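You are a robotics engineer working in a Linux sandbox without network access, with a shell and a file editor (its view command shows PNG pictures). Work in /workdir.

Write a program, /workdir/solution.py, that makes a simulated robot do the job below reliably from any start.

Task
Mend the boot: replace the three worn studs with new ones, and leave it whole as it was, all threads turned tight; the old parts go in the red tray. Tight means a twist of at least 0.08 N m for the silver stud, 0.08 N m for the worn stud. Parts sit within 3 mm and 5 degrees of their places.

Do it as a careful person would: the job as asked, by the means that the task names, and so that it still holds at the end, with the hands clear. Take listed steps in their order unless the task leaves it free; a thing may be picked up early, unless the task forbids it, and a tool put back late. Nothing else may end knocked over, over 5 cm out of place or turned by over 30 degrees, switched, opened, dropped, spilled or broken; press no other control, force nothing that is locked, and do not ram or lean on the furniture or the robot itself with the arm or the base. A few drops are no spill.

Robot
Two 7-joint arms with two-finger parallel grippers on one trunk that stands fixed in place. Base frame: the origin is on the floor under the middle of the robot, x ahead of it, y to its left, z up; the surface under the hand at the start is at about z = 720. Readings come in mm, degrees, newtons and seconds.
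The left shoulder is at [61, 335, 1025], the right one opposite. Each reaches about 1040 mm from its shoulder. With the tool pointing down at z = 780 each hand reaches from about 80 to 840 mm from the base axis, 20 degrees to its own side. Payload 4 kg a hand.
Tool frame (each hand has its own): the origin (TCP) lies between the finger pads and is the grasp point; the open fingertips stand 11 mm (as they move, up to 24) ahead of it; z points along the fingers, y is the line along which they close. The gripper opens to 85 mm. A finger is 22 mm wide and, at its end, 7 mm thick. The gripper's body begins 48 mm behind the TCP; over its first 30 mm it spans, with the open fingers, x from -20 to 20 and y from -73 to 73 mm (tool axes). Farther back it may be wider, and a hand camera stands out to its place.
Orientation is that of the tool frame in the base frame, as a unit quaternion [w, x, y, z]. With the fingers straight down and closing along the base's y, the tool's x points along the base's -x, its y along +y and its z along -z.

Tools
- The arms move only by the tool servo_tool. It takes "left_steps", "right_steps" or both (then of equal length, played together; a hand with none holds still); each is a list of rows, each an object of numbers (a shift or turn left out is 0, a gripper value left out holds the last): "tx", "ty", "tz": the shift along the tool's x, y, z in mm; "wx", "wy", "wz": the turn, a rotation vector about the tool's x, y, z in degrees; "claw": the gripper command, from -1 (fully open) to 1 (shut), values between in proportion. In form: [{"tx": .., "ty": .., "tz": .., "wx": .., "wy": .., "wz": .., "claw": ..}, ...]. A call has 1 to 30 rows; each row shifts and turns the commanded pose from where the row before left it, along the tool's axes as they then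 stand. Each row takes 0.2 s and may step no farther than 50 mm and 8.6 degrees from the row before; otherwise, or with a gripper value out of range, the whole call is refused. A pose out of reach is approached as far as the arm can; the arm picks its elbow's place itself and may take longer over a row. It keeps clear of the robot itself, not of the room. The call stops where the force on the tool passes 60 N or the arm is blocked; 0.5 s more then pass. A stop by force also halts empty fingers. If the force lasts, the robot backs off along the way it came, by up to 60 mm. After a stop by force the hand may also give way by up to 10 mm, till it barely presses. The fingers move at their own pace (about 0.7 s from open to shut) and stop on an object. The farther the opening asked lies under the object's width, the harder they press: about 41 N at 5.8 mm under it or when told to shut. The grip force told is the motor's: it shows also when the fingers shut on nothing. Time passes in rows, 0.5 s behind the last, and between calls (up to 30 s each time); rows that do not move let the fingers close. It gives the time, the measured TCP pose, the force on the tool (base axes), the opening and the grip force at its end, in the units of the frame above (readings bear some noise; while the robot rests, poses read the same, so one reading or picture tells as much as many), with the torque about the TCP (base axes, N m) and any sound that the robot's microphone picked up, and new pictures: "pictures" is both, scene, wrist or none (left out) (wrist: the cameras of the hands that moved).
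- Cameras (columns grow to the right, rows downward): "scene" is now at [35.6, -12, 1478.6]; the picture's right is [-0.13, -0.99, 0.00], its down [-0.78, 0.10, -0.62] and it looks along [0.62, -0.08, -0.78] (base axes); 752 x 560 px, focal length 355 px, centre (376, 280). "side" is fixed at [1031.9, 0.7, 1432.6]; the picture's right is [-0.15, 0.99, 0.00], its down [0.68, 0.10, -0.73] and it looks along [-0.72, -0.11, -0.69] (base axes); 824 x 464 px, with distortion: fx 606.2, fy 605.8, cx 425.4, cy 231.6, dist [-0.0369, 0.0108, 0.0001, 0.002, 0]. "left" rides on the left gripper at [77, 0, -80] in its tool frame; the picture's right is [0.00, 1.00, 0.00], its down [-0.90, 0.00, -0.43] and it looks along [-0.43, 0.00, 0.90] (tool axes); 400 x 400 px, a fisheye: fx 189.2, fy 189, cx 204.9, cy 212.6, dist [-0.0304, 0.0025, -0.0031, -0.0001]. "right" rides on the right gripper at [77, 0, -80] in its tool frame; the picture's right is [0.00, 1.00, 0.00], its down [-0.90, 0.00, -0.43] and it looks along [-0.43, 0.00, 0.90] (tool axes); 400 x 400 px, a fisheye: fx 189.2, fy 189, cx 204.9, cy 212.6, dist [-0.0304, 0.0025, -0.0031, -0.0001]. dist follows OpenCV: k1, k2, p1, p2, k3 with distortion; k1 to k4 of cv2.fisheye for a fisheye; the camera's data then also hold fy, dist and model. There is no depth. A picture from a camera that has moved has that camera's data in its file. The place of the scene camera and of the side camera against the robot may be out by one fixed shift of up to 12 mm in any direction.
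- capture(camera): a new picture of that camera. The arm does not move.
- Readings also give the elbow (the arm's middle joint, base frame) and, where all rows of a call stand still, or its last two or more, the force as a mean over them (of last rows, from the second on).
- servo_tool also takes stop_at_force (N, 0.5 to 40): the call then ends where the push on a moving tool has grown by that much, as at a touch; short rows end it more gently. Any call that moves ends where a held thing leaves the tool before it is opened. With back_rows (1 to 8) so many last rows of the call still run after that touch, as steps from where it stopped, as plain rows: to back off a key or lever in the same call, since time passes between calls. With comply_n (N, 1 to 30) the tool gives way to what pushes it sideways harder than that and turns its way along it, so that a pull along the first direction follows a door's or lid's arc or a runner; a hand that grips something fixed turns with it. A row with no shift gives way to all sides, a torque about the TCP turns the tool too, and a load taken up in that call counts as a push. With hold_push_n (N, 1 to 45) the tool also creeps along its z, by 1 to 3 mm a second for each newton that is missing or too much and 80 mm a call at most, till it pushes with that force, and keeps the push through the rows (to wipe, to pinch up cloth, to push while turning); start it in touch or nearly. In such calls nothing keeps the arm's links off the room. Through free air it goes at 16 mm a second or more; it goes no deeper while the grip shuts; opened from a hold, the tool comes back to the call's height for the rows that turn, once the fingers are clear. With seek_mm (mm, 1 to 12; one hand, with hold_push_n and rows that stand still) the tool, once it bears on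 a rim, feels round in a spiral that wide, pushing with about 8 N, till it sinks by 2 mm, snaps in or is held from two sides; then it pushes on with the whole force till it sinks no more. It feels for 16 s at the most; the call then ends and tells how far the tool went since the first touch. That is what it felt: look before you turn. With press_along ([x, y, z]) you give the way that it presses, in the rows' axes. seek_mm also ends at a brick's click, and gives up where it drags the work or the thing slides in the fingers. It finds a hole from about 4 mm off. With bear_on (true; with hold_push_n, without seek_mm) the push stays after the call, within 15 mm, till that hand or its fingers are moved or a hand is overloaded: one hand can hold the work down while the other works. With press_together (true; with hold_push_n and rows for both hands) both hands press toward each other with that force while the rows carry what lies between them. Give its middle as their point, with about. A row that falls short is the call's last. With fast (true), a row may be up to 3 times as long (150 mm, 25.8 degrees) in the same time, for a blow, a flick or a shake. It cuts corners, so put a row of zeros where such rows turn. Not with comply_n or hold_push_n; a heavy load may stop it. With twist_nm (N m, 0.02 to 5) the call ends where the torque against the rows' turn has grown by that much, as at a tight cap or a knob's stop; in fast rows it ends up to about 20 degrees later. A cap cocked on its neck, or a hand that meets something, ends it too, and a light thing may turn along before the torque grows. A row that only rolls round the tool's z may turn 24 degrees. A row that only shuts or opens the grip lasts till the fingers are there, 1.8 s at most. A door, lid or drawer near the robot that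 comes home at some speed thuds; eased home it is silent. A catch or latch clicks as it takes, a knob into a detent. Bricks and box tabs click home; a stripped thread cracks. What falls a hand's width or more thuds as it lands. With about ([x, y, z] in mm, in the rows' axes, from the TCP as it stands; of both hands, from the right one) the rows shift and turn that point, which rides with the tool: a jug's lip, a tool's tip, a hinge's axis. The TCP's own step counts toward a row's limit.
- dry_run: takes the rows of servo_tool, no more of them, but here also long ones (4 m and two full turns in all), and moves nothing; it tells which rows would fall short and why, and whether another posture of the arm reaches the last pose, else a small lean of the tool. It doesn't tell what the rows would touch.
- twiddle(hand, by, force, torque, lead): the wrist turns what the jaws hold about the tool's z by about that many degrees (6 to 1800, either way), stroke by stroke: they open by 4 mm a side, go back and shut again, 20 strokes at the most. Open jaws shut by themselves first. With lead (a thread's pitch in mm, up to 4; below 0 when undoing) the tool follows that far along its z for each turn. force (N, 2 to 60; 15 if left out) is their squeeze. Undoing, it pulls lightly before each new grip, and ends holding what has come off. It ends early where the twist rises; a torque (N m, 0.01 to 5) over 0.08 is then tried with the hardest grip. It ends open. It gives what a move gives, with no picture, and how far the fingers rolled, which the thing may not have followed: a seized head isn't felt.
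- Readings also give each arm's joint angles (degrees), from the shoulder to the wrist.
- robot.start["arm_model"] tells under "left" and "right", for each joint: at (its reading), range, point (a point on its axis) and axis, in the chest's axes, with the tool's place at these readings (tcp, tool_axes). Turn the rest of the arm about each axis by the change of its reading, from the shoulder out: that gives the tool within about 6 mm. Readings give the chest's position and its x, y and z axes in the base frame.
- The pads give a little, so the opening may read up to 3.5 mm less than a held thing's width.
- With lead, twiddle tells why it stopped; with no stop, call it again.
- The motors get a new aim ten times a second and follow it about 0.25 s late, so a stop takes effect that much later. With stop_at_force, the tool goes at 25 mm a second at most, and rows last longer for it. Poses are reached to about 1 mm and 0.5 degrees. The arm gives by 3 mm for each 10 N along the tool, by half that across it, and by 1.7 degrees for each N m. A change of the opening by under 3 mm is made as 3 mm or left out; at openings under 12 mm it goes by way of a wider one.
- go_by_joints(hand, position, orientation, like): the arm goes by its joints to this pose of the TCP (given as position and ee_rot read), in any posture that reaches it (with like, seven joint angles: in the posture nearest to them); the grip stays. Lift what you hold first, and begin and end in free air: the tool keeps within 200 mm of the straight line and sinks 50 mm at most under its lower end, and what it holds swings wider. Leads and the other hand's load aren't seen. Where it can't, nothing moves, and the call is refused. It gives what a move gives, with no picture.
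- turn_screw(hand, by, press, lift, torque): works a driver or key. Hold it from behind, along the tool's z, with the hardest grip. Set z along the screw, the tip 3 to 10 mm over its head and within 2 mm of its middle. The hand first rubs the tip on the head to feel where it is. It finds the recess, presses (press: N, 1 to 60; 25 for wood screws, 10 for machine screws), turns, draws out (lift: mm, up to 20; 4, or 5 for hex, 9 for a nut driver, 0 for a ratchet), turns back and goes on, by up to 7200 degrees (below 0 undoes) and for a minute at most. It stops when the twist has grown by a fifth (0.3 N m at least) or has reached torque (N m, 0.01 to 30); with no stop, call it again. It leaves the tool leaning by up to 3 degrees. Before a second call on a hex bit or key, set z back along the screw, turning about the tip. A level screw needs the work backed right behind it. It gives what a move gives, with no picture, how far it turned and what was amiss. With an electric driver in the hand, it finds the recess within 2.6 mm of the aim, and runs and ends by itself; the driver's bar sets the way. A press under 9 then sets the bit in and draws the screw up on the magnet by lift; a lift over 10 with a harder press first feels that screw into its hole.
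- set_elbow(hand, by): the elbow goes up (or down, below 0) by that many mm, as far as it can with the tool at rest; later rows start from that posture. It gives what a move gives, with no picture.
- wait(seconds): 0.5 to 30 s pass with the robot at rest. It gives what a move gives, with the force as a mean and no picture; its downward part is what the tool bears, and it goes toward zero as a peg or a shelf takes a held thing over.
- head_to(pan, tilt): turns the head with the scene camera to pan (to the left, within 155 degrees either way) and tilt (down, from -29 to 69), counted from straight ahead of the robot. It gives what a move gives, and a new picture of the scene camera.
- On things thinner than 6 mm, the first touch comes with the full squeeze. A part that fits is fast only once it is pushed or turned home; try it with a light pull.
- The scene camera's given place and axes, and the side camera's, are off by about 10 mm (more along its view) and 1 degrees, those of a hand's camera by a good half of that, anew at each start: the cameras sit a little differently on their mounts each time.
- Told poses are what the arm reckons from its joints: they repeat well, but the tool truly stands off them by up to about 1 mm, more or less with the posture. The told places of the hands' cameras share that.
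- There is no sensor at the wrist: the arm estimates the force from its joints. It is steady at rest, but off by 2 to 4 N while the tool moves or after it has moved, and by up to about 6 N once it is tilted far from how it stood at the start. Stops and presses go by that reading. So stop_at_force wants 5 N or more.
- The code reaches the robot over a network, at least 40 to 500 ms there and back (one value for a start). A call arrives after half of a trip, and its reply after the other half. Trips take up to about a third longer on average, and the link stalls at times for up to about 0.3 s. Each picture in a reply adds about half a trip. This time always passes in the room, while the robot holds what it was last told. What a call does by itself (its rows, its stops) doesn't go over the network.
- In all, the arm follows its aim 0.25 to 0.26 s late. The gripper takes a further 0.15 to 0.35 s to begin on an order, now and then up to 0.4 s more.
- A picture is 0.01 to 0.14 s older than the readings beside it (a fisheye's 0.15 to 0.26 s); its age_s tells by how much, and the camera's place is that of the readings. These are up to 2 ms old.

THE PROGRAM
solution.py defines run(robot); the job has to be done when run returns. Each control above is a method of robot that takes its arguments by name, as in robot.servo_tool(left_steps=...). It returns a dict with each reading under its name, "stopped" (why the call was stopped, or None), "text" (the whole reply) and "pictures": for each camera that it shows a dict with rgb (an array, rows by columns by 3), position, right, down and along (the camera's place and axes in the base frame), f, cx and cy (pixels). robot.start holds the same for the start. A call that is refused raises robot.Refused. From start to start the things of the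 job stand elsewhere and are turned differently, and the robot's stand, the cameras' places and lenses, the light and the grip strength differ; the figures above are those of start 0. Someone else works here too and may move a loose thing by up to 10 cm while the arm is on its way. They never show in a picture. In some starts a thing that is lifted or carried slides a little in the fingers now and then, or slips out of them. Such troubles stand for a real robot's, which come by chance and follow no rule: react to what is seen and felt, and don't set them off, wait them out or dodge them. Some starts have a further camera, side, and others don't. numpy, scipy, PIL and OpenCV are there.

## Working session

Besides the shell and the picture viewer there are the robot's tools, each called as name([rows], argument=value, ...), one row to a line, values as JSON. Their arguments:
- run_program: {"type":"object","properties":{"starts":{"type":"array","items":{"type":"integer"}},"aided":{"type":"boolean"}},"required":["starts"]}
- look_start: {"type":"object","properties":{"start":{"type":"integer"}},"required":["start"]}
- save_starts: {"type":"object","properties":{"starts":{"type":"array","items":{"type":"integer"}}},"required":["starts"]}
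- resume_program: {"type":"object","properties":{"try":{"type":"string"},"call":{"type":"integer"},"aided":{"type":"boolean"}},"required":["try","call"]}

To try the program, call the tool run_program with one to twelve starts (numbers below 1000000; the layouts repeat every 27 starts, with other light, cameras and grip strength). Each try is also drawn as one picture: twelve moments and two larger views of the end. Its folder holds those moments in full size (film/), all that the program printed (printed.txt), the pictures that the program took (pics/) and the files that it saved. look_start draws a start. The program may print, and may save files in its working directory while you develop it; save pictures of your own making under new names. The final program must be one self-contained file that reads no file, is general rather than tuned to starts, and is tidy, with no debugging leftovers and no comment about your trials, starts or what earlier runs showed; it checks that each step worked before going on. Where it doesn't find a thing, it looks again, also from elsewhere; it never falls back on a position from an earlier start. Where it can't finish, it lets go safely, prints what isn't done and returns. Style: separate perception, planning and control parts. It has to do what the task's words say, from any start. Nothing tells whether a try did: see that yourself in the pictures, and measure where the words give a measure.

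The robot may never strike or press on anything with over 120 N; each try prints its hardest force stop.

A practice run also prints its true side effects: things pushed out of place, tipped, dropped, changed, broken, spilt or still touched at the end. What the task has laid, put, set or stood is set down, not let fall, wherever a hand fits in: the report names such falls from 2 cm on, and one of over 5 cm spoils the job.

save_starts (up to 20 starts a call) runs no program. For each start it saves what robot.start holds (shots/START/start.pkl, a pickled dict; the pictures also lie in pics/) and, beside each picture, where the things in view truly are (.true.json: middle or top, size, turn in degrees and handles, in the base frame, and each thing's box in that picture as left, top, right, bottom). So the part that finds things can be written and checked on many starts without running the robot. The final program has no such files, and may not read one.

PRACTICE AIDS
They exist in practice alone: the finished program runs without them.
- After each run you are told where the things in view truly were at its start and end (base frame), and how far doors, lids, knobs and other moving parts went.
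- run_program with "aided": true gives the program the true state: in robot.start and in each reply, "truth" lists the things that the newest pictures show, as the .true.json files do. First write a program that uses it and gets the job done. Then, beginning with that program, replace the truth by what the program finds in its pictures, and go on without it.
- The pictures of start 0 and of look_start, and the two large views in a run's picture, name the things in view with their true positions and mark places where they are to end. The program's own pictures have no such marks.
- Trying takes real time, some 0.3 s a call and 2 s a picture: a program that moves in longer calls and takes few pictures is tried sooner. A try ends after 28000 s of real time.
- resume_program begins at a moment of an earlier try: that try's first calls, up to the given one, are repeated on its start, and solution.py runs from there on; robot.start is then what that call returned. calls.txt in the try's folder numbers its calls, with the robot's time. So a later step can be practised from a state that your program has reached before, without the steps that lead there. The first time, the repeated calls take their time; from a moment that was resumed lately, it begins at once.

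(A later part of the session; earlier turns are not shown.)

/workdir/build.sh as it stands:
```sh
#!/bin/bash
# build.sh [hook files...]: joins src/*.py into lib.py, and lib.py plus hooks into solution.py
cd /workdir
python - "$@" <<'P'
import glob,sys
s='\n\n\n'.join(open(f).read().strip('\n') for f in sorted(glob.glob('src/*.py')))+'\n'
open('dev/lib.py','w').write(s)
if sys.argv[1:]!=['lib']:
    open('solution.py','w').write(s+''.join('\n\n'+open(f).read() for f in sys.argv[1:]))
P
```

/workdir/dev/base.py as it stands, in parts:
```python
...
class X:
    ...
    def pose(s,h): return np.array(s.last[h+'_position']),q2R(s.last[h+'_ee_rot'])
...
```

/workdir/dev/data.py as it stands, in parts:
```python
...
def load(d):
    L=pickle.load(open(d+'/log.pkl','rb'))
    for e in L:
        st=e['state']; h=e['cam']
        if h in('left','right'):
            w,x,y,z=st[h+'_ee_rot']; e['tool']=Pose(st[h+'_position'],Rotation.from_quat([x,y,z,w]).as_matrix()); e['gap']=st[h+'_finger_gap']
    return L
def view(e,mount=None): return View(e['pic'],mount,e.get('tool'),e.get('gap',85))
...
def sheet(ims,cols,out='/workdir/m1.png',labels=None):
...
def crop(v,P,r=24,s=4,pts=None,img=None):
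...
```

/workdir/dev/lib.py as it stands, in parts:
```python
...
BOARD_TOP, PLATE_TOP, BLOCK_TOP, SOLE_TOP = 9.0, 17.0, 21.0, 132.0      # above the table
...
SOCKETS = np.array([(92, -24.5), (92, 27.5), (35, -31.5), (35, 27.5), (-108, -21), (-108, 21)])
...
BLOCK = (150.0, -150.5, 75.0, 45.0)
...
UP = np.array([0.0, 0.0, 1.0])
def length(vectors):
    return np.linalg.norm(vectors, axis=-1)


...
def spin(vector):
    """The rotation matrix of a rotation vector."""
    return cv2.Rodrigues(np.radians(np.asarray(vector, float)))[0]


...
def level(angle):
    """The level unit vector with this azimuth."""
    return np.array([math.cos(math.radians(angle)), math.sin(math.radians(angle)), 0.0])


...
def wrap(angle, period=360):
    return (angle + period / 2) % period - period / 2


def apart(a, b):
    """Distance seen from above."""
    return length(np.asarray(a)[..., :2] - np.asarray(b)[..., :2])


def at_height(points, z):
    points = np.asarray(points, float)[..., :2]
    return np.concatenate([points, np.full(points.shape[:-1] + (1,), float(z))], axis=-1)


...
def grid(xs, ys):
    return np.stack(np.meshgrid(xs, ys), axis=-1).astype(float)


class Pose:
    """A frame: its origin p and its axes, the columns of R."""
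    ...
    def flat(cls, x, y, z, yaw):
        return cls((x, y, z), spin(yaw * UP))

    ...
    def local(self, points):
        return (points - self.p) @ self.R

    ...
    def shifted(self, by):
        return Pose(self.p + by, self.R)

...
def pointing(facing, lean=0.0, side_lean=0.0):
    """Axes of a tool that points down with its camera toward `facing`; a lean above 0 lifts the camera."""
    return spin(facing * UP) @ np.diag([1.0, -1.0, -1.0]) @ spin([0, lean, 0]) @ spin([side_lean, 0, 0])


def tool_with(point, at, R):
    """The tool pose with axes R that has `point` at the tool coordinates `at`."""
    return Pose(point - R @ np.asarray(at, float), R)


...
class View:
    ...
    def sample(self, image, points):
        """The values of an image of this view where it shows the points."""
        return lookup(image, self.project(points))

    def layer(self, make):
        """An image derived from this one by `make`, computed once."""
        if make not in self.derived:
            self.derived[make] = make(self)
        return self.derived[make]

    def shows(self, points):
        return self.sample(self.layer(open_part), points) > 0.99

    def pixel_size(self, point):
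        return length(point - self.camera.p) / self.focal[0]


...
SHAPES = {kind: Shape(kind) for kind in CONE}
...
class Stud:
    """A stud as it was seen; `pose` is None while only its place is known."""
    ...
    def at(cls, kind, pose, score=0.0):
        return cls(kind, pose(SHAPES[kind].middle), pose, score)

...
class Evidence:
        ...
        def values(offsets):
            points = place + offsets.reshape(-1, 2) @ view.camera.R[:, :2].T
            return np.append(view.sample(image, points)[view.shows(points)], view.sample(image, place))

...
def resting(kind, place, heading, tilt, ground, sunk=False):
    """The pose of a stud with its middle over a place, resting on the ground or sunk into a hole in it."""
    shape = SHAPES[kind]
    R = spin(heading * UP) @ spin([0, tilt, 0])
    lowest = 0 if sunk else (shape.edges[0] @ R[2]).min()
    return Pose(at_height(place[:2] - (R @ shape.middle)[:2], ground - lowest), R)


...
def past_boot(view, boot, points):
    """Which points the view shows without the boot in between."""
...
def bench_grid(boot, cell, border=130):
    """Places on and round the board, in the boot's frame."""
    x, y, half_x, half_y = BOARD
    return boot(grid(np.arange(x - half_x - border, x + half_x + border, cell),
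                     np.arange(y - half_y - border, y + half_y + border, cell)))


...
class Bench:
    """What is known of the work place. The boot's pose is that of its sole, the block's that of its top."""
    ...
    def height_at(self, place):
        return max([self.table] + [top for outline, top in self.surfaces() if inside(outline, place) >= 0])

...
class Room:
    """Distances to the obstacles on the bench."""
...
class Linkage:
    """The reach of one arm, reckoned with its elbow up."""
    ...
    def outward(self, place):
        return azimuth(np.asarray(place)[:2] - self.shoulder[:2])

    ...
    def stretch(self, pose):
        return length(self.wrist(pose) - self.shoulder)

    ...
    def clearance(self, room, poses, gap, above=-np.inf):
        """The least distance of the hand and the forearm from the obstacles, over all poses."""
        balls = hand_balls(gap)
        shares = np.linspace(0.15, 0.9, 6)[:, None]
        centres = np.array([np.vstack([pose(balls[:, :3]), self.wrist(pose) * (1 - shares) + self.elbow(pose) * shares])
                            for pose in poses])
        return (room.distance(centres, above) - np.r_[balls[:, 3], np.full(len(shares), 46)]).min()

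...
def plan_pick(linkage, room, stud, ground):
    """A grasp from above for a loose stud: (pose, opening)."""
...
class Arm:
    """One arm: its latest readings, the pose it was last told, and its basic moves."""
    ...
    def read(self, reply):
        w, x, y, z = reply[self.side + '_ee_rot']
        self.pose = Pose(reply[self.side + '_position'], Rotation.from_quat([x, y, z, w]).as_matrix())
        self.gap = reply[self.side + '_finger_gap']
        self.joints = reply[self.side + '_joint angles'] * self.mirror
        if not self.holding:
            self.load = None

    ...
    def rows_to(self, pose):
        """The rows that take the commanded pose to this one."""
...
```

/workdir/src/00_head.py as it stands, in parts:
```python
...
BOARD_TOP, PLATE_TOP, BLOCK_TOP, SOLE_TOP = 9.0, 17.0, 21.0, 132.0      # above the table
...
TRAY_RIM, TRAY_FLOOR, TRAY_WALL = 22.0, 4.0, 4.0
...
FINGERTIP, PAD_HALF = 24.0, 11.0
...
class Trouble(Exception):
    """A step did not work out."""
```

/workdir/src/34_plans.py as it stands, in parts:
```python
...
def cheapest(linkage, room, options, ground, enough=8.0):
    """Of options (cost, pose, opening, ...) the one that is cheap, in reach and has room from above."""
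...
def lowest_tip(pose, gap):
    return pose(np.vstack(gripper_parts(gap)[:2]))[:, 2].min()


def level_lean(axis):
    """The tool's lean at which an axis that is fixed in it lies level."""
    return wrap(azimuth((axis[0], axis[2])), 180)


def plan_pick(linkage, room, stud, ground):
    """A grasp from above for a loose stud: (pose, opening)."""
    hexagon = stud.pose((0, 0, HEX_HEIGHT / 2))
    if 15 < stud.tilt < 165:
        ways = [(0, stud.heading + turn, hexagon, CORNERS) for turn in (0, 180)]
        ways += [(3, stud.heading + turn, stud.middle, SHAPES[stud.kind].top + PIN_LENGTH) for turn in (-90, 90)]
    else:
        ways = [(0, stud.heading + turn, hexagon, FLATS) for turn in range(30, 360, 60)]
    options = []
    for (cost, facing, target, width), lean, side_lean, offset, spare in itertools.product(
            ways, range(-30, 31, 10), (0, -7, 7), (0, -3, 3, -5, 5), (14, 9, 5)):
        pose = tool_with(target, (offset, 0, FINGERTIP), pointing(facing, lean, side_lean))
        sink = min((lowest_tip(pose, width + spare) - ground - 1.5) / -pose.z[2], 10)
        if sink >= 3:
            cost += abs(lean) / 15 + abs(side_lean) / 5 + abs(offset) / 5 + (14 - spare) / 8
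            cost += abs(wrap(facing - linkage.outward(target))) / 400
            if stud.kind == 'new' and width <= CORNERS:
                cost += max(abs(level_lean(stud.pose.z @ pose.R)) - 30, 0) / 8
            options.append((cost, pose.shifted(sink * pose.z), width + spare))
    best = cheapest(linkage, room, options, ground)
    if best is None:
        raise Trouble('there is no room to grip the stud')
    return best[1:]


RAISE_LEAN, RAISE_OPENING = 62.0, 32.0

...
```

View /workdir/runs/016_start69/film.png

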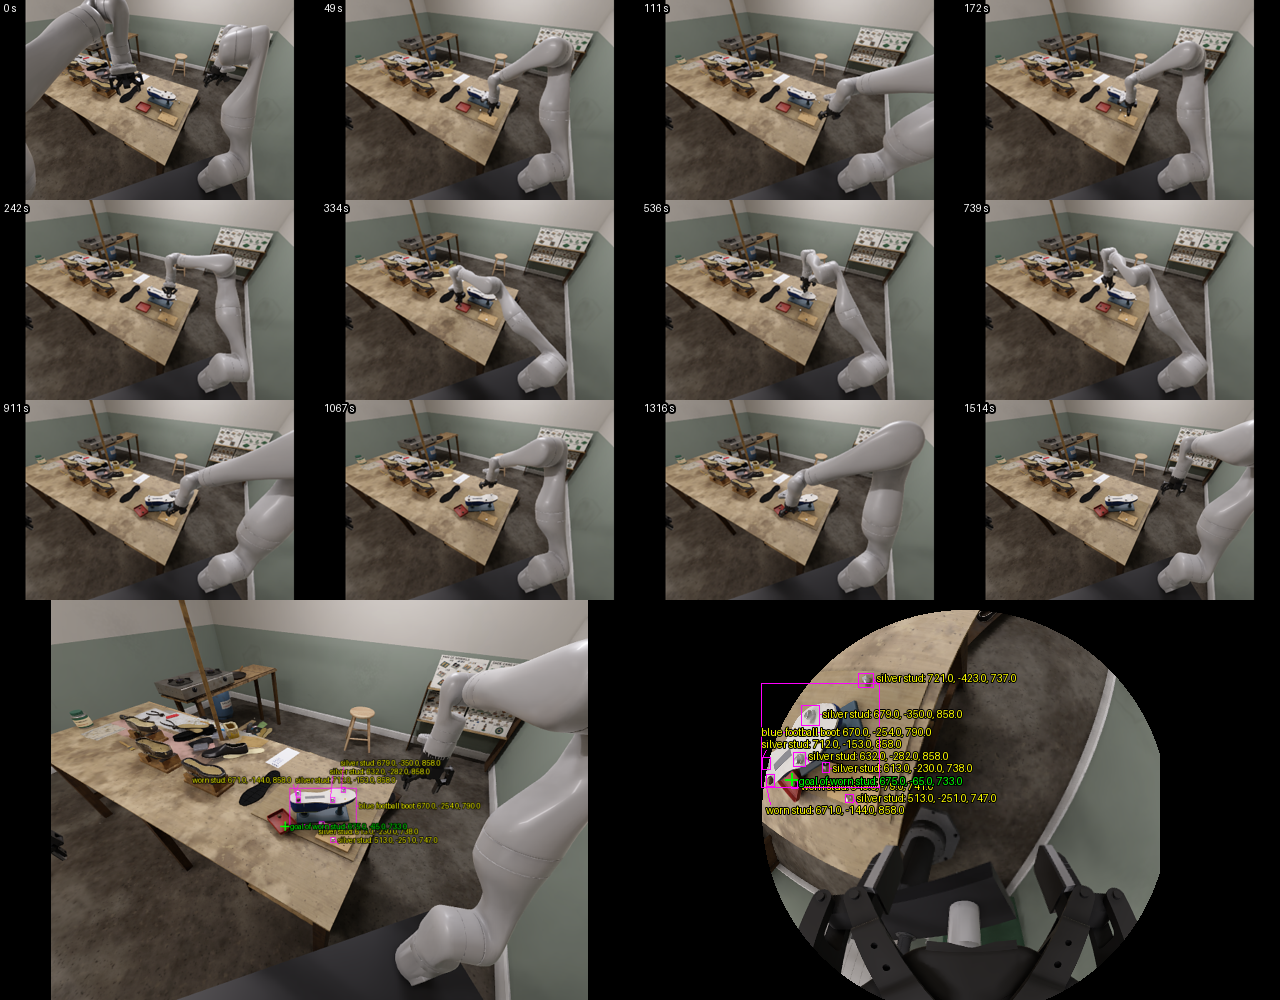

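```bash
cd /workdir && grep -E " 81[0-9]\.[0-9] s" runs/016_start69/calls.txt; cat > dev/x_reach.py <<'P'
def run(robot):
    arm = Arm(robot, 'right')
    print(arm.pose.p, arm.linkage.stretch(arm.pose), arm.joints)
    r = robot.servo_tool(right_steps=[{'claw': 0.4}, {}, {}]); arm.read(r); arm.aim = arm.pose
    print(arm.pose.p, arm.linkage.stretch(arm.pose), arm.joints)
    for k in range(8):
        goal = arm.aim.shifted(4 * UP)
        r = robot.servo_tool(right_steps=arm.rows_to(goal) + [{}]); arm.read(r)
        print(k, goal.p.round(1), arm.pose.p, round(arm.linkage.stretch(goal), 1), round(arm.linkage.stretch(arm.pose), 1), arm.joints, r['stopped'])
    print(r['text'][:900])
    arm.aim = arm.pose
    print(robot.dry_run(right_steps=sum([arm.rows_to(arm.aim.shifted(4 * UP)) for _ in range(10)], []))['text'][:900])
    print(robot.start.get('arm_model', {}).get('right', {}).get('range'))
P
./build.sh dev/x_reach.py; python - <<'P'
import pickle
s=pickle.load(open('/workdir/shots/15/start.pkl','rb')); print(s['arm_model']['right'])
P
```

```text
349 811.8 s servo_tool
350 813.0 s servo_tool
351 814.6 s servo_tool
352 817.4 s servo_tool
353 818.6 s servo_tool
{'at': [113.2, -29.34, 65.18, 90.78, 26.94, 101.03, 134.51], 'range': [[-175.0, 175.0], [-126.0, 126.0], [-175.0, 175.0], [2.0, 145.0], [-175.0, 175.0], [-117.0, 117.0], [-175.0, 175.0]], 'point': [[60.0, -330.0, -128.4], [64.9, -327.9, 0.0], [111.4, -420.1, 183.4], [147.6, -511.3, 369.6], [286.4, -361.8, 412.8], [359.1, -287.6, 433.4], [359.2, -287.1, 265.9]], 'axis': [[0.0, 0.0, 1.0], [-0.9191, -0.3939, 0.0], [-0.193, 0.4504, -0.8717], [-0.6974, 0.5619, 0.4448], [-0.6875, -0.6999, -0.1938], [-0.7135, 0.7007, 0.0004], [-0.0014, -0.002, 1.0]], 'slides': [False, False, False, False, False, False, False], 'tcp':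 [359.4, -286.8, 123.9], 'tool_axes': [[-1.0, -0.0004, -0.0014], [-0.0004, 1.0, 0.002], [0.0014, 0.002, -1.0]]}
```

resume_program(try="016_start69", call=350, aided=true)

```text
start 69: the program ran to its end; ended at 824 s after 10 calls; force stops 0; side effects: none; picture: runs/017_start69/film.png
truly, at the start (base frame, mm): silver stud middle [629.0, -235.0, 737.0], turned 140.0 degrees; silver stud middle [834.0, -207.0, 858.0], turned -135.0 degrees; silver stud middle [696.0, -272.0, 858.0], turned -135.0 degrees; silver stud middle [677.0, -440.0, 737.0], turned -54.0 degrees; silver stud middle [720.0, -423.0, 737.0], turned 171.0 degrees; silver stud middle [697.0, -354.0, 858.0], turned -135.0 degrees; worn stud middle [804.0, -178.0, 856.0], turned -135.0 degrees; worn stud middle [737.0, -313.0, 856.0], turned -135.0 degrees; worn stud middle [660.0, -317.0, 856.0], turned -135.0 degrees; stud tray top [711.0, -94.0, 733.0], turned -133.0 degrees
truly, at the end (base frame, mm): silver stud middle [629.0, -235.0, 737.0], turned 140.0 degrees; silver stud middle [834.0, -207.0, 858.0], turned -135.0 degrees; silver stud middle [696.0, -272.0, 858.0], turned -135.0 degrees; silver stud middle [513.0, -251.0, 747.0], turned -78.0 degrees; silver stud middle [721.0, -423.0, 737.0], turned 171.0 degrees; silver stud middle [698.0, -354.0, 858.0], turned -135.0 degrees; worn stud middle [804.0, -177.0, 858.0], turned -138.0 degrees; worn stud middle [691.0, -116.0, 742.0], turned 77.0 degrees; worn stud middle [732.0, -72.0, 742.0], turned 77.0 degrees; stud tray top [711.0, -94.0, 733.0], turned -133.0 degrees; blue football boot middle [743.0, -269.0, 790.0], turned -135.0 degrees; red tray middle [711.0, -94.0, 740.0], turned -133.0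 degrees; stud changing board middle [707.0, -233.0, 730.0], turned -135.0 degrees; new rubber outsole middle [947.0, 0.0, 731.0], turned 135.0 degrees
[ 802.3 -183.1  883.4] 712.5739080462901 [ -7.4  71.  -42.6  28.1  14.4  75.1  64.7]
[ 802.3 -183.2  883.7] 712.9470262292751 [ -7.4  71.1 -42.5  27.9  14.4  75.1  64.8]
0 [ 802.3 -183.2  887.7] [ 802.4 -184.8  891.1] 713.7 712.2 [ -7.6  70.3 -42.5  28.3  14.3  75.2  64.7] None
1 [ 802.3 -183.2  891.7] [ 802.4 -184.6  895.6] 714.5 712.2 [ -7.4  70.2 -42.5  27.7  14.3  75.8  64.7] None
2 [ 802.3 -183.2  895.7] [ 802.4 -184.7  899.6] 715.3 713.1 [ -7.3  70.  -42.5  27.2  14.2  76.3  64.6] None
3 [ 802.3 -183.2  899.7] [ 802.3 -184.6  903.2] 716.1 713.7 [ -7.1  69.9 -42.5  26.7  14.2  76.9  64.6] None
4 [ 802.3 -183.2  903.7] [ 802.1 -184.5  907.4] 716.9 714.4 [ -7.   69.7 -42.4  26.1  14.1  77.5  64.5] None
5 [ 802.3 -183.2  907.7] [ 802.2 -184.5  911.7] 717.8 715.5 [ -6.8  69.6 -42.4  25.6  14.1  78.1  64.5] None
6 [ 802.3 -183.2  911.7] [ 802.4 -184.3  915.2] 718.7 716.5 [ -6.5  69.6 -42.3  24.7  14.   78.8  64.4] None
7 [ 802.3 -183.2  915.7] [ 802.5 -184.5  919.4] 719.6 717.5 [ -6.4  69.5 -42.3  24.1  14.   79.5  64.4] None
time_s: 823.5
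left_position: [453.3, 519.3, 1020.5]
left_ee_rot: [0.001, 0.975, 0.221, 0.001]
left_ft_force: [0.4, 0.9, -0.2]
left_moment: [-0.09, 0.02, -0.05]
left_finger_gap: 85.3
left_grip_force: 0.0
left_joint angles: [-23.8, 18.8, 3.0, 88.5, -1.1, 72.6, 1.4]
left_elbow: [182.1, 390.1, 1423.0]
right_position: [802.5, -184.5, 919.4]
right_ee_rot: [-0.142, 0.784, 0.571, 0.196]
right_ft_force: [1.5, -0.5, 0.9]
right_moment: [-0.13, 0.31, 0.0]
right_finger_gap: 25.1
right_grip_force: 0.0
right_joint angles: [-6.4, 69.5, -42.3, 24.1, 14.0, 79.5, 64.4]
right_elbow: [449.0, -380.9, 1176.0]
right joints allow a turn about the tool's z of: [250.0, -110.0]
chest position: [0.0, 0.1, 1024.9]
chest axes: [[1.0, 0.0, 0.0], [0.0, 1.0, 0.0], [0.0, 0.0, 1.0]]
head pan, tilt: [-17.1, 44.0]
every row is in reach
[[-175.0, 175.0], [-126.0, 126.0], [-175.0, 175.0], [2.0, 145.0], [-175.0, 175.0], [-117.0, 117.0], [-175.0, 175.0]]
```

```bash
cd /workdir && cat > dev/x_reach.py <<'P'
def run(robot):
    arm = Arm(robot, 'right')
    def do(n, dz, rest=0, **k):
        rows = sum([arm.rows_to(arm.aim.shifted(dz * UP)) for _ in range(n)], []) + [{}] * rest
        r = robot.servo_tool(right_steps=rows, **k); arm.read(r)
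        print(n, dz, k, arm.pose.p, r['right_ft_force'], r['time_s'], r['stopped'], [l for l in r['text'].split('\n') if not l.startswith(('left', 'right', 'chest', 'head', 'time'))])
    do(5, 2, stop_at_force=9)
    do(0, 0, 4)
    do(1, 0.5, 3)
    do(2, -2, 3)
    do(2, -2, 3)
    do(2, -2, 3)
    do(2, 2, 3)
    do(2, 2, 3)
P
./build.sh dev/x_reach.py
```

```text
(no output)
```

resume_program(try="016_start69", call=350, aided=true)

```text
start 69: the program ran to its end; ended at 825 s after 8 calls; force stops 0; side effects: stud worn is still touched; picture: runs/018_start69/film.png
truly, at the start (base frame, mm): silver stud middle [629.0, -235.0, 737.0], turned 140.0 degrees; silver stud middle [834.0, -207.0, 858.0], turned -135.0 degrees; silver stud middle [696.0, -272.0, 858.0], turned -135.0 degrees; silver stud middle [677.0, -440.0, 737.0], turned -54.0 degrees; silver stud middle [720.0, -423.0, 737.0], turned 171.0 degrees; silver stud middle [697.0, -354.0, 858.0], turned -135.0 degrees; worn stud middle [804.0, -178.0, 856.0], turned -135.0 degrees; worn stud middle [737.0, -313.0, 856.0], turned -135.0 degrees; worn stud middle [660.0, -317.0, 856.0], turned -135.0 degrees; stud tray top [711.0, -94.0, 733.0], turned -133.0 degrees
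truly, at the end (base frame, mm): silver stud middle [629.0, -235.0, 737.0], turned 140.0 degrees; silver stud middle [834.0, -207.0, 858.0], turned -135.0 degrees; silver stud middle [696.0, -272.0, 858.0], turned -135.0 degrees; silver stud middle [513.0, -251.0, 747.0], turned -78.0 degrees; silver stud middle [721.0, -423.0, 737.0], turned 171.0 degrees; silver stud middle [698.0, -354.0, 858.0], turned -135.0 degrees; worn stud middle [804.0, -178.0, 858.0], turned -138.0 degrees; worn stud middle [691.0, -116.0, 742.0], turned 77.0 degrees; worn stud middle [732.0, -73.0, 742.0], turned 77.0 degrees; stud tray top [711.0, -94.0, 733.0], turned -133.0 degrees; blue football boot middle [743.0, -269.0, 790.0], turned -135.0 degrees; red tray middle [711.0, -94.0, 740.0], turned -133.0 degrees; stud changing board middle [707.0, -234.0, 730.0], turned -135.0 degrees; new rubber outsole middle [947.0, 0.0, 731.0], turned 135.0 degrees; order sheet middle [1209.0, -163.0, 720.0], its own corners [[1234.0, -278.0, 720.0], [1316.0, -211.0, 720.0], [1184.0, -48.0, 720.0], [1102.0, -114.0, 721.0]], 100% lying open
5 2 {'stop_at_force': 9} [ 802.4 -183.2  883.4] [5.2, 4.0, -10.6] 814.6 None []
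0 0 {} [ 802.2 -183.3  883.4] [5.6, 4.6, -10.5] 816.0 None []
1 0.5 {} [ 802.2 -183.3  883.4] [4.9, 4.4, -10.1] 817.4 None []
2 -2 {} [ 802.2 -183.4  883.4] [2.9, 3.5, -10.5] 819.0 None []
2 -2 {} [ 802.1 -183.4  883.4] [1.7, 3.4, -10.3] 820.6 None []
2 -2 {} [ 802.1 -183.4  883.4] [-0.5, 3.1, -8.6] 822.2 None []
2 2 {} [ 802.1 -183.4  883.4] [1.2, 3.3, -9.6] 823.8 None []
2 2 {} [ 802.2 -183.5  883.5] [2.2, 3.2, -9.1] 825.4 None []
```

```bash
cd /workdir && for s in 0 59 69; do grep -B3 "!! pick there" runs/016_start$s/trace.txt | grep "= examine" | head -3; done; ls dev; cat > dev/synth.py <<'P'
import json,glob,pickle
from lib import *
def layout(n):
    T={}
    for f in glob.glob(f'/workdir/shots/{n}/**/*.true.json',recursive=True):
        j=json.load(open(f)); j=j if isinstance(j,list) else j.get('things',j)
        for t in j: T[t['name'],tuple(t.get('centre',t.get('top',[])))]=t
    T=list(T.values())
    b=[t for t in T if 'boot' in t['name']]
    seated=[t for t in T if 'stud' in t['name'] and 'centre' in t and t['centre'][2]>850]
    yaw=seated[0]['yaw']
    if b: boot=Pose.flat(*b[0]['centre'][:2],852,yaw)
    else:
        R=spin(yaw*UP)[:2,:2]; best=None
        for s in SOCKETS:
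            c=np.array(seated[0]['centre'][:2])-R@s; P=c+SOCKETS@R.T
            e=sum(apart(P,t['centre']).min() for t in seated)
            if best is None or e<best[0]: best=(e,c)
        boot=Pose.flat(*best[1],852,yaw)
    tr=[t for t in T if t['name']=='stud tray']
    tray=tr and Pose.flat(*tr[0]['top'][:2],729,tr[0]['yaw']) or None
    bench=Bench(720,boot,boot*Pose.flat(*BLOCK[:2],BLOCK_TOP-SOLE_TOP,0),tray)
    studs=[t for t in T if t['name']=='silver stud' and t['centre'][2]<800]
    return bench,studs
LK={'right':Linkage((64,-332,1025)),'left':Linkage((64,332,1025))}
def mk(bench,xy,heading,tilt=91,kind='new'):
    xy=np.array(xy,float); return Stud.at(kind,resting(kind,xy,heading,tilt,bench.height_at(xy)))
P
cd dev && python - <<'P'
from synth import *
import time
for n in range(27):
    bench,S=layout(n); out=[]
    bench.loose=[mk(bench,t['centre'][:2],0) for t in S]
    for t in S:
        r=''
        for h in range(0,180,20):
            st=mk(bench,t['centre'][:2],h)
            lk=min(LK.values(),key=lambda l:apart(l.shoulder,st.middle))
            try: plan_pick(lk,Room(bench,st.middle),st,bench.height_at(st.middle)); r+='.'
            except Trouble: r+='X'
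        out.append(f"{bench.boot.local(np.array(t['centre']))[:2].round().astype(int)} y{t['yaw']%180:.0f} {r}")
    if 'X' in ''.join(out): print(n,round(bench.boot.yaw),len(S),' | '.join(o for o in out if 'X' in o),flush=True)
P
```

```text
  = examine new [ 574.2 -179.7  737.6] h28 t91 s1.50
  = examine new [ 575.3 -149.9  737.7] h55 t91 s1.62
  = examine new [ 575.8 -149.4  737.8] h55 t91 s1.63
  = examine new [ 575.9 -149.2  738.1] h55 t91 s1.60
  = examine new [ 629.4 -234.5  737.5] h141 t90 s1.55
base.py
cal0.py
cam.py
data.py
hook_data.py
hook_log.py
hook_trace.py
lib.py
mont.py
t_boot0.py
t_cal.py
t_search.py
t_stud.py
x_reach.py
0 -90 3 [165 -90] y28 .XXX.XXX.
2 -90 3 [162 -83] y51 .X...X.X. | [ 178 -205] y8 .XXXXXXXX
3 90 3 [ 86 131] y174 X.XXX..XX | [  63 -121] y71 .XXX..XX.
4 -90 3 [ 241 -145] y83 ..XX..XX.
5 -90 3 [137 -89] y55 .XXX..XX.
6 90 3 [ 68 138] y43 X........ | [44 77] y112 XXX.XXX.X
7 -90 3 [271 -67] y178 .XXX..XXX | [ 133 -230] y176 ..XX..XX.
9 90 3 [ 85 -89] y49 ...X...XX
10 -90 3 [-26  92] y81 XXX.XXXXX
11 -90 3 [271 -95] y171 .XXX..XXX | [108 -89] y11 .XXX..XX.
12 -90 3 [  96 -213] y108 ..XX..XX.
13 -90 3 [181 -89] y72 .XXX..XX.
14 -90 3 [  65 -102] y46 X...XX..X
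15 -135 3 [  57 -104] y140 .XX...XX.
16 -90 3 [ 194 -206] y28 .XXXXXXXX
17 -90 3 [-130  -75] y162 ..XX..... | [ 150 -206] y58 .XXXXXXXX
18 90 3 [110  89] y129 X.XXX..XX | [114 -87] y48 ..XX...X.
19 -90 3 [  67 -101] y94 XX.XXXX.. | [-8 92] y32 .XXX.X.X.
20 -90 3 [ 88 -82] y63 .XX.XXXXX | [141 -84] y37 .XXX...X.
21 -90 3 [ 35 -85] y30 XX.XXXX.X
23 -90 3 [144  78] y152 ........X | [ 189 -210] y123 ..XX..XXX
24 90 3 [154 -94] y90 .XXX..XXX | [105  93] y139 X.XXX..XX
26 -90 3 [199 -90] y106 .XXX..XX.
```

```bash
cd /workdir && python - <<'P'
s=open('src/34_plans.py').read()
a=s.index('def plan_pick'); b=s.index('RAISE_LEAN, RAISE_OPENING')
s=s[:a]+'''def pinches(stud):
    """For level closing lines all round a stud: (facing, the middle between the two touches, the width)."""
    skin = stud.pose(SHAPES[stud.kind].edges[0])
    for facing in stud.heading + np.arange(0, 360, 15):
        along = skin @ level(facing + 90)
        touches = [skin[np.abs(along - end) < 0.5].mean(0) for end in (along.min(), along.max())]
        yield facing, np.mean(touches, axis=0), np.ptp(along)


def plan_pick(linkage, room, stud, ground):
    """A grasp from above for a loose stud: (pose, opening)."""
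    options = []
    for (facing, target, width), lean, side_lean, spare in itertools.product(
            pinches(stud), range(-40, 41, 10), (0, -7, 7), (14, 9, 5)):
        R = pointing(facing, lean, side_lean)
        cost = width / 3 + abs(lean) / 15 + abs(side_lean) / 5 + (14 - spare) / 8
        cost += abs(wrap(facing - linkage.outward(target))) / 400
        if stud.kind == 'new' and abs(stud.tilt - 90) > 10 and abs(stud.pose.z @ R[:, 1]) < 0.3:
            cost += max(abs(level_lean(stud.pose.z @ R)) - 30, 0) / 8
        elif stud.kind == 'new' and abs(stud.tilt - 90) > 10:
            cost += 8
        below = target[2] - lowest_tip(tool_with(target, (0, 0, FINGERTIP), R), width + spare)
        for offset in (0, -3, 3, -6, 6):
            sink = min((target[2] - below - offset * R[2, 0] - ground - 1.5) / -R[2, 2], 10)
            if sink >= 3:
                options.append((cost + abs(offset) / 5, tool_with(target, (offset, 0, FINGERTIP - sink), R), width + spare))
    best = cheapest(linkage, room, options, ground)
    if best is None:
        raise Trouble('there is no room to grip the stud')
    return best[1:]


'''+s[b:]
open('src/34_plans.py','w').write(s)
P
./build.sh lib; cd dev; cat > t_pick.py <<'P'
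from synth import *
import time,sys
from multiprocessing import Pool
def one(n):
    bench,S=layout(n); out=[]; T=0
    bench.loose=[mk(bench,t['centre'][:2],0) for t in S]
    for t in S:
        r=''
        for h in range(0,180,20):
            st=mk(bench,t['centre'][:2],h+180*(h%40>0))
            lk=min(LK.values(),key=lambda l:apart(l.shoulder,st.middle)); t0=time.process_time()
            room=Room(bench,st.middle); g=bench.height_at(st.middle)
            try: p,o=plan_pick(lk,room,st,g); c=lk.clearance(room,[p],o,g+1); r+='.' if c>4 else str(int(c))
            except Trouble: r+='X'
            T=max(T,time.process_time()-t0)
        out.append(f"{bench.boot.local(np.array(t['centre']))[:2].round().astype(int)} {r}")
    return f"{n} t{T:.1f} "+' | '.join(o for o in out if not o.endswith('.'*9))
with Pool(os.cpu_count() if (os:=__import__('os')) else 1) as p:
    for r in p.imap(one,range(27)): print(r)
P
nproc; time OMP_NUM_THREADS=1 python t_pick.py
```

```text
2
Still running in the background as job /tmp/bash_jobs.1000/bedba23c88f9 (pid 3290).
```

```bash
cd /workdir/dev && cat > d16.py <<'P'
from data import *
import re
def run16(d):
    """log with views remounted as in the run, and a bench per entry from truth"""
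    L=load(d); tr=open(d+'/trace.txt').read()
    ms=[np.array([float(x) for x in m.split(',')]) for m in re.findall(r'= fit_block \(array\(.*?\), [-\d.]+, array\(\[(.*?)\]\)\)',tr)]
    for e in L:
        if e['cam']=='right': e['view']=view(e,ms[1])
    return [e for e in L if 'view' in e]
def groups(L,tag):
    out=[];cur=[]
    for e in L:
        if e['tag']==tag: cur.append(e)
        elif cur: out.append(cur); cur=[]
    return out+([cur] if cur else [])
P
cat > t_kind.py <<'P'
from d16 import *
from synth import layout
ims=[];lab=[]
for d in sorted(glob.glob('/workdir/runs/016_start*')):
    n=int(d.split('start')[1]); L=run16(d); bench,_=layout(n%27)
    sv=[e['view'] for e in L[:8]]
    sole=bench.boot(grid(np.arange(50,80,5),np.arange(-12,13,6)).reshape(-1,2))
    white=np.median(np.concatenate([v.sample(v.layer(blueness),sole[v.shows(sole)]) for v in sv]))
    res={'s':[],'w':[]}
    for g in groups(L,'examine'):
        g=g[:3]
        T=[t for t in g[0]['truth'] if t['name'] in('silver stud','worn stud') and t['centre'][2]<800]
        if not T: continue
        t=min(T,key=lambda t:sum(apart(e['tool'].p,t['centre']) for e in g)); c=np.array(t['centre'])
        if np.mean([apart(e['tool'].p,c) for e in g])>65: continue
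        vals=[]
        for e in g:
            v=e['view']; pts=c+grid(*[np.arange(-8,8.1,1)]*2).reshape(-1,2)@v.camera.R[:,:2].T; pts=pts[length(pts-c)<8]
            b=v.sample(v.layer(blueness),pts); ok=v.sample(v.layer(not_black),pts)>0.5
            vals.append(np.percentile(b[ok] if ok.sum()>10 else b,85)-white)
        res[t['name'][0]].append(round(float(max(vals)),2))
        if t['name'][0]=='w' or len(res['s'])==1: ims.append(crop(g[0]['view'],c,20,3)); lab.append(f"{n}{t['name'][0]} {max(vals):.2f}")
    print(n,round(float(white),2),res)
sheet(ims[:30],10,labels=lab)
P
python t_kind.py
```

```text
0 -0.02 {'s': [0.06, 0.06, 0.05, 0.05, 0.05, 0.05, 0.05, 0.05], 'w': [-0.3, -0.34, -0.33]}
3 -0.01 {'s': [0.06, 0.06, 0.05, 0.06], 'w': []}
55 -0.05 {'s': [0.03, 0.04, 0.04, 0.04, 0.04, 0.04, 0.04, 0.04, 0.03, 0.04, 0.04], 'w': []}
56 -0.06 {'s': [0.05, 0.06, 0.06, 0.06, -0.01, 0.06, 0.06], 'w': []}
58 0.02 {'s': [0.05, 0.05, 0.05, 0.05, 0.05, 0.05, 0.05], 'w': []}
59 0.03 {'s': [0.03, 0.06, 0.05, 0.05, 0.05, 0.05, 0.05, 0.04, 0.05], 'w': [-0.3, -0.34, -0.3, -0.32, -0.31, -0.34, -0.34, -0.34]}
60 -0.06 {'s': [0.05, 0.05, 0.04, 0.04], 'w': []}
69 0.01 {'s': [0.03, 0.06, 0.04, 0.04], 'w': []}
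7 -0.05 {'s': [0.04, 0.03, 0.05, 0.04, 0.04], 'w': []}
```

```bash
sleep 100; cat /tmp/bash_jobs.1000/bedba23c88f9/stdout; cat /tmp/bash_jobs.1000/bedba23c88f9/stderr
```

```text
2
0 t5.5 [165 -90] ....3.4..
1 t0.7 
2 t6.2 [162 -83] 2..34.1.. | [ 178 -205] .1X2312X1
3 t6.8 [ 86 131] .34.3..1. | [  63 -121] 32143233.
4 t2.3 
5 t8.3 [137 -89] ..1....11
6 t7.1 [ 68 138] ......3.. | [44 77] ....34...
7 t8.1 [271 -67] .22.424.3 | [ 133 -230] ..3....3.
8 t0.6 
9 t4.7 [ 85 -89] .4....4..
10 t1.9 [-26  92] 1X111XX21
11 t5.4 [271 -95] .22.424.3 | [108 -89] 11.112113
12 t0.8 
13 t2.0 
14 t6.7 [  65 -102] .32.13..2
15 t6.3 [  57 -104] ...3..... | [168  75] ......3..
16 t5.4 [ 194 -206] .2X3223X1
17 t5.5 [-130  -75] ...3...3. | [ 150 -206] .2X3423X2
18 t5.0 [114 -87] ..3....3.
19 t7.3 [  67 -101] .33.....3 | [-8 92] 24.2.22..
20 t8.9 [ 88 -82] 3.....1.. | [141 -84] .1..11212
21 t6.3 
22 t1.2 
23 t4.2 [ 189 -210] ..2....2.
24 t8.5 [154 -94] .21....12
25 t1.1 
26 t3.4 

real	10m55.725s
user	21m15.483s
sys	0m2.470s
```

```bash
cd /workdir && grep -n "find_tray\|tray_contents\|^!! look_in\|^!! put_in\|>> put_in" runs/016_start56/trace.txt | head -20 | cut -c1-140; cd dev; cat > t_tray.py <<'P'
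from d16 import *
from synth import layout
L=run16('/workdir/runs/016_start56'); bench,_=layout(2)
V=[e['view'] for e in L[:11]]
cell=1.5
places = at_height(bench_grid(bench.boot, cell), bench.table + BOARD_TOP + TRAY_RIM)
red = seen = 0
for view in V:
    weights = past_boot(view, bench.boot, places) / view.pixel_size(places) ** 4
    red += weights * (view.sample(view.layer(redness), places) > 0.35)
    seen += weights
labels, count = ndimage.label(ndimage.binary_opening(ndimage.binary_fill_holes(red > 0.7 * seen), iterations=2))
for label in range(1,count+1): print(cv2.minAreaRect(places[labels == label][:, :2].astype(np.float32)))
sheet([255*red/(seen+1e-9),V[5].rgb,V[6].rgb],3)
P
python t_tray.py
```

```text
33:  = find_tray None
153:>> put_in_tray
155:!! look_in_tray the red tray is not to be seen
156:!! put_in_tray the red tray is not to be seen
178:  = find_tray (array([515.7,  64.3, 729. ]), 38)
181:>> put_in_tray
185:  = find_tray (array([516.8,  66.6, 729. ]), 38)
186:  = tray_contents []
190:  = tray_contents [[506.0, 58.0, 741.0], [519.0, 68.0, 741.0]]
195:  = tray_contents [[538.0, 83.0, 741.0]]
288:  = find_tray (array([516.2,  65.3, 729. ]), 37)
403:>> put_in_tray
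407:  = find_tray (array([516.9,  66.2, 729. ]), 38)
408:  = tray_contents [[542.0, 85.0, 741.0]]
412:  = tray_contents [[540.0, 84.0, 741.0]]
417:  = tray_contents [[540.0, 84.0, 741.0], [489.0, 45.0, 741.0]]
454:  = find_tray (array([517. ,  64.6, 729. ]), 38)
489:  = find_tray (array([517.2,  64.4, 729. ]), 38)
543:>> put_in_tray
547:  = find_tray (array([517.8,  67.2, 729. ]), 38)
((518.2134399414062, 61.170745849609375), (122.51832580566406, 100.7320785522461), 38.65980911254883)
```

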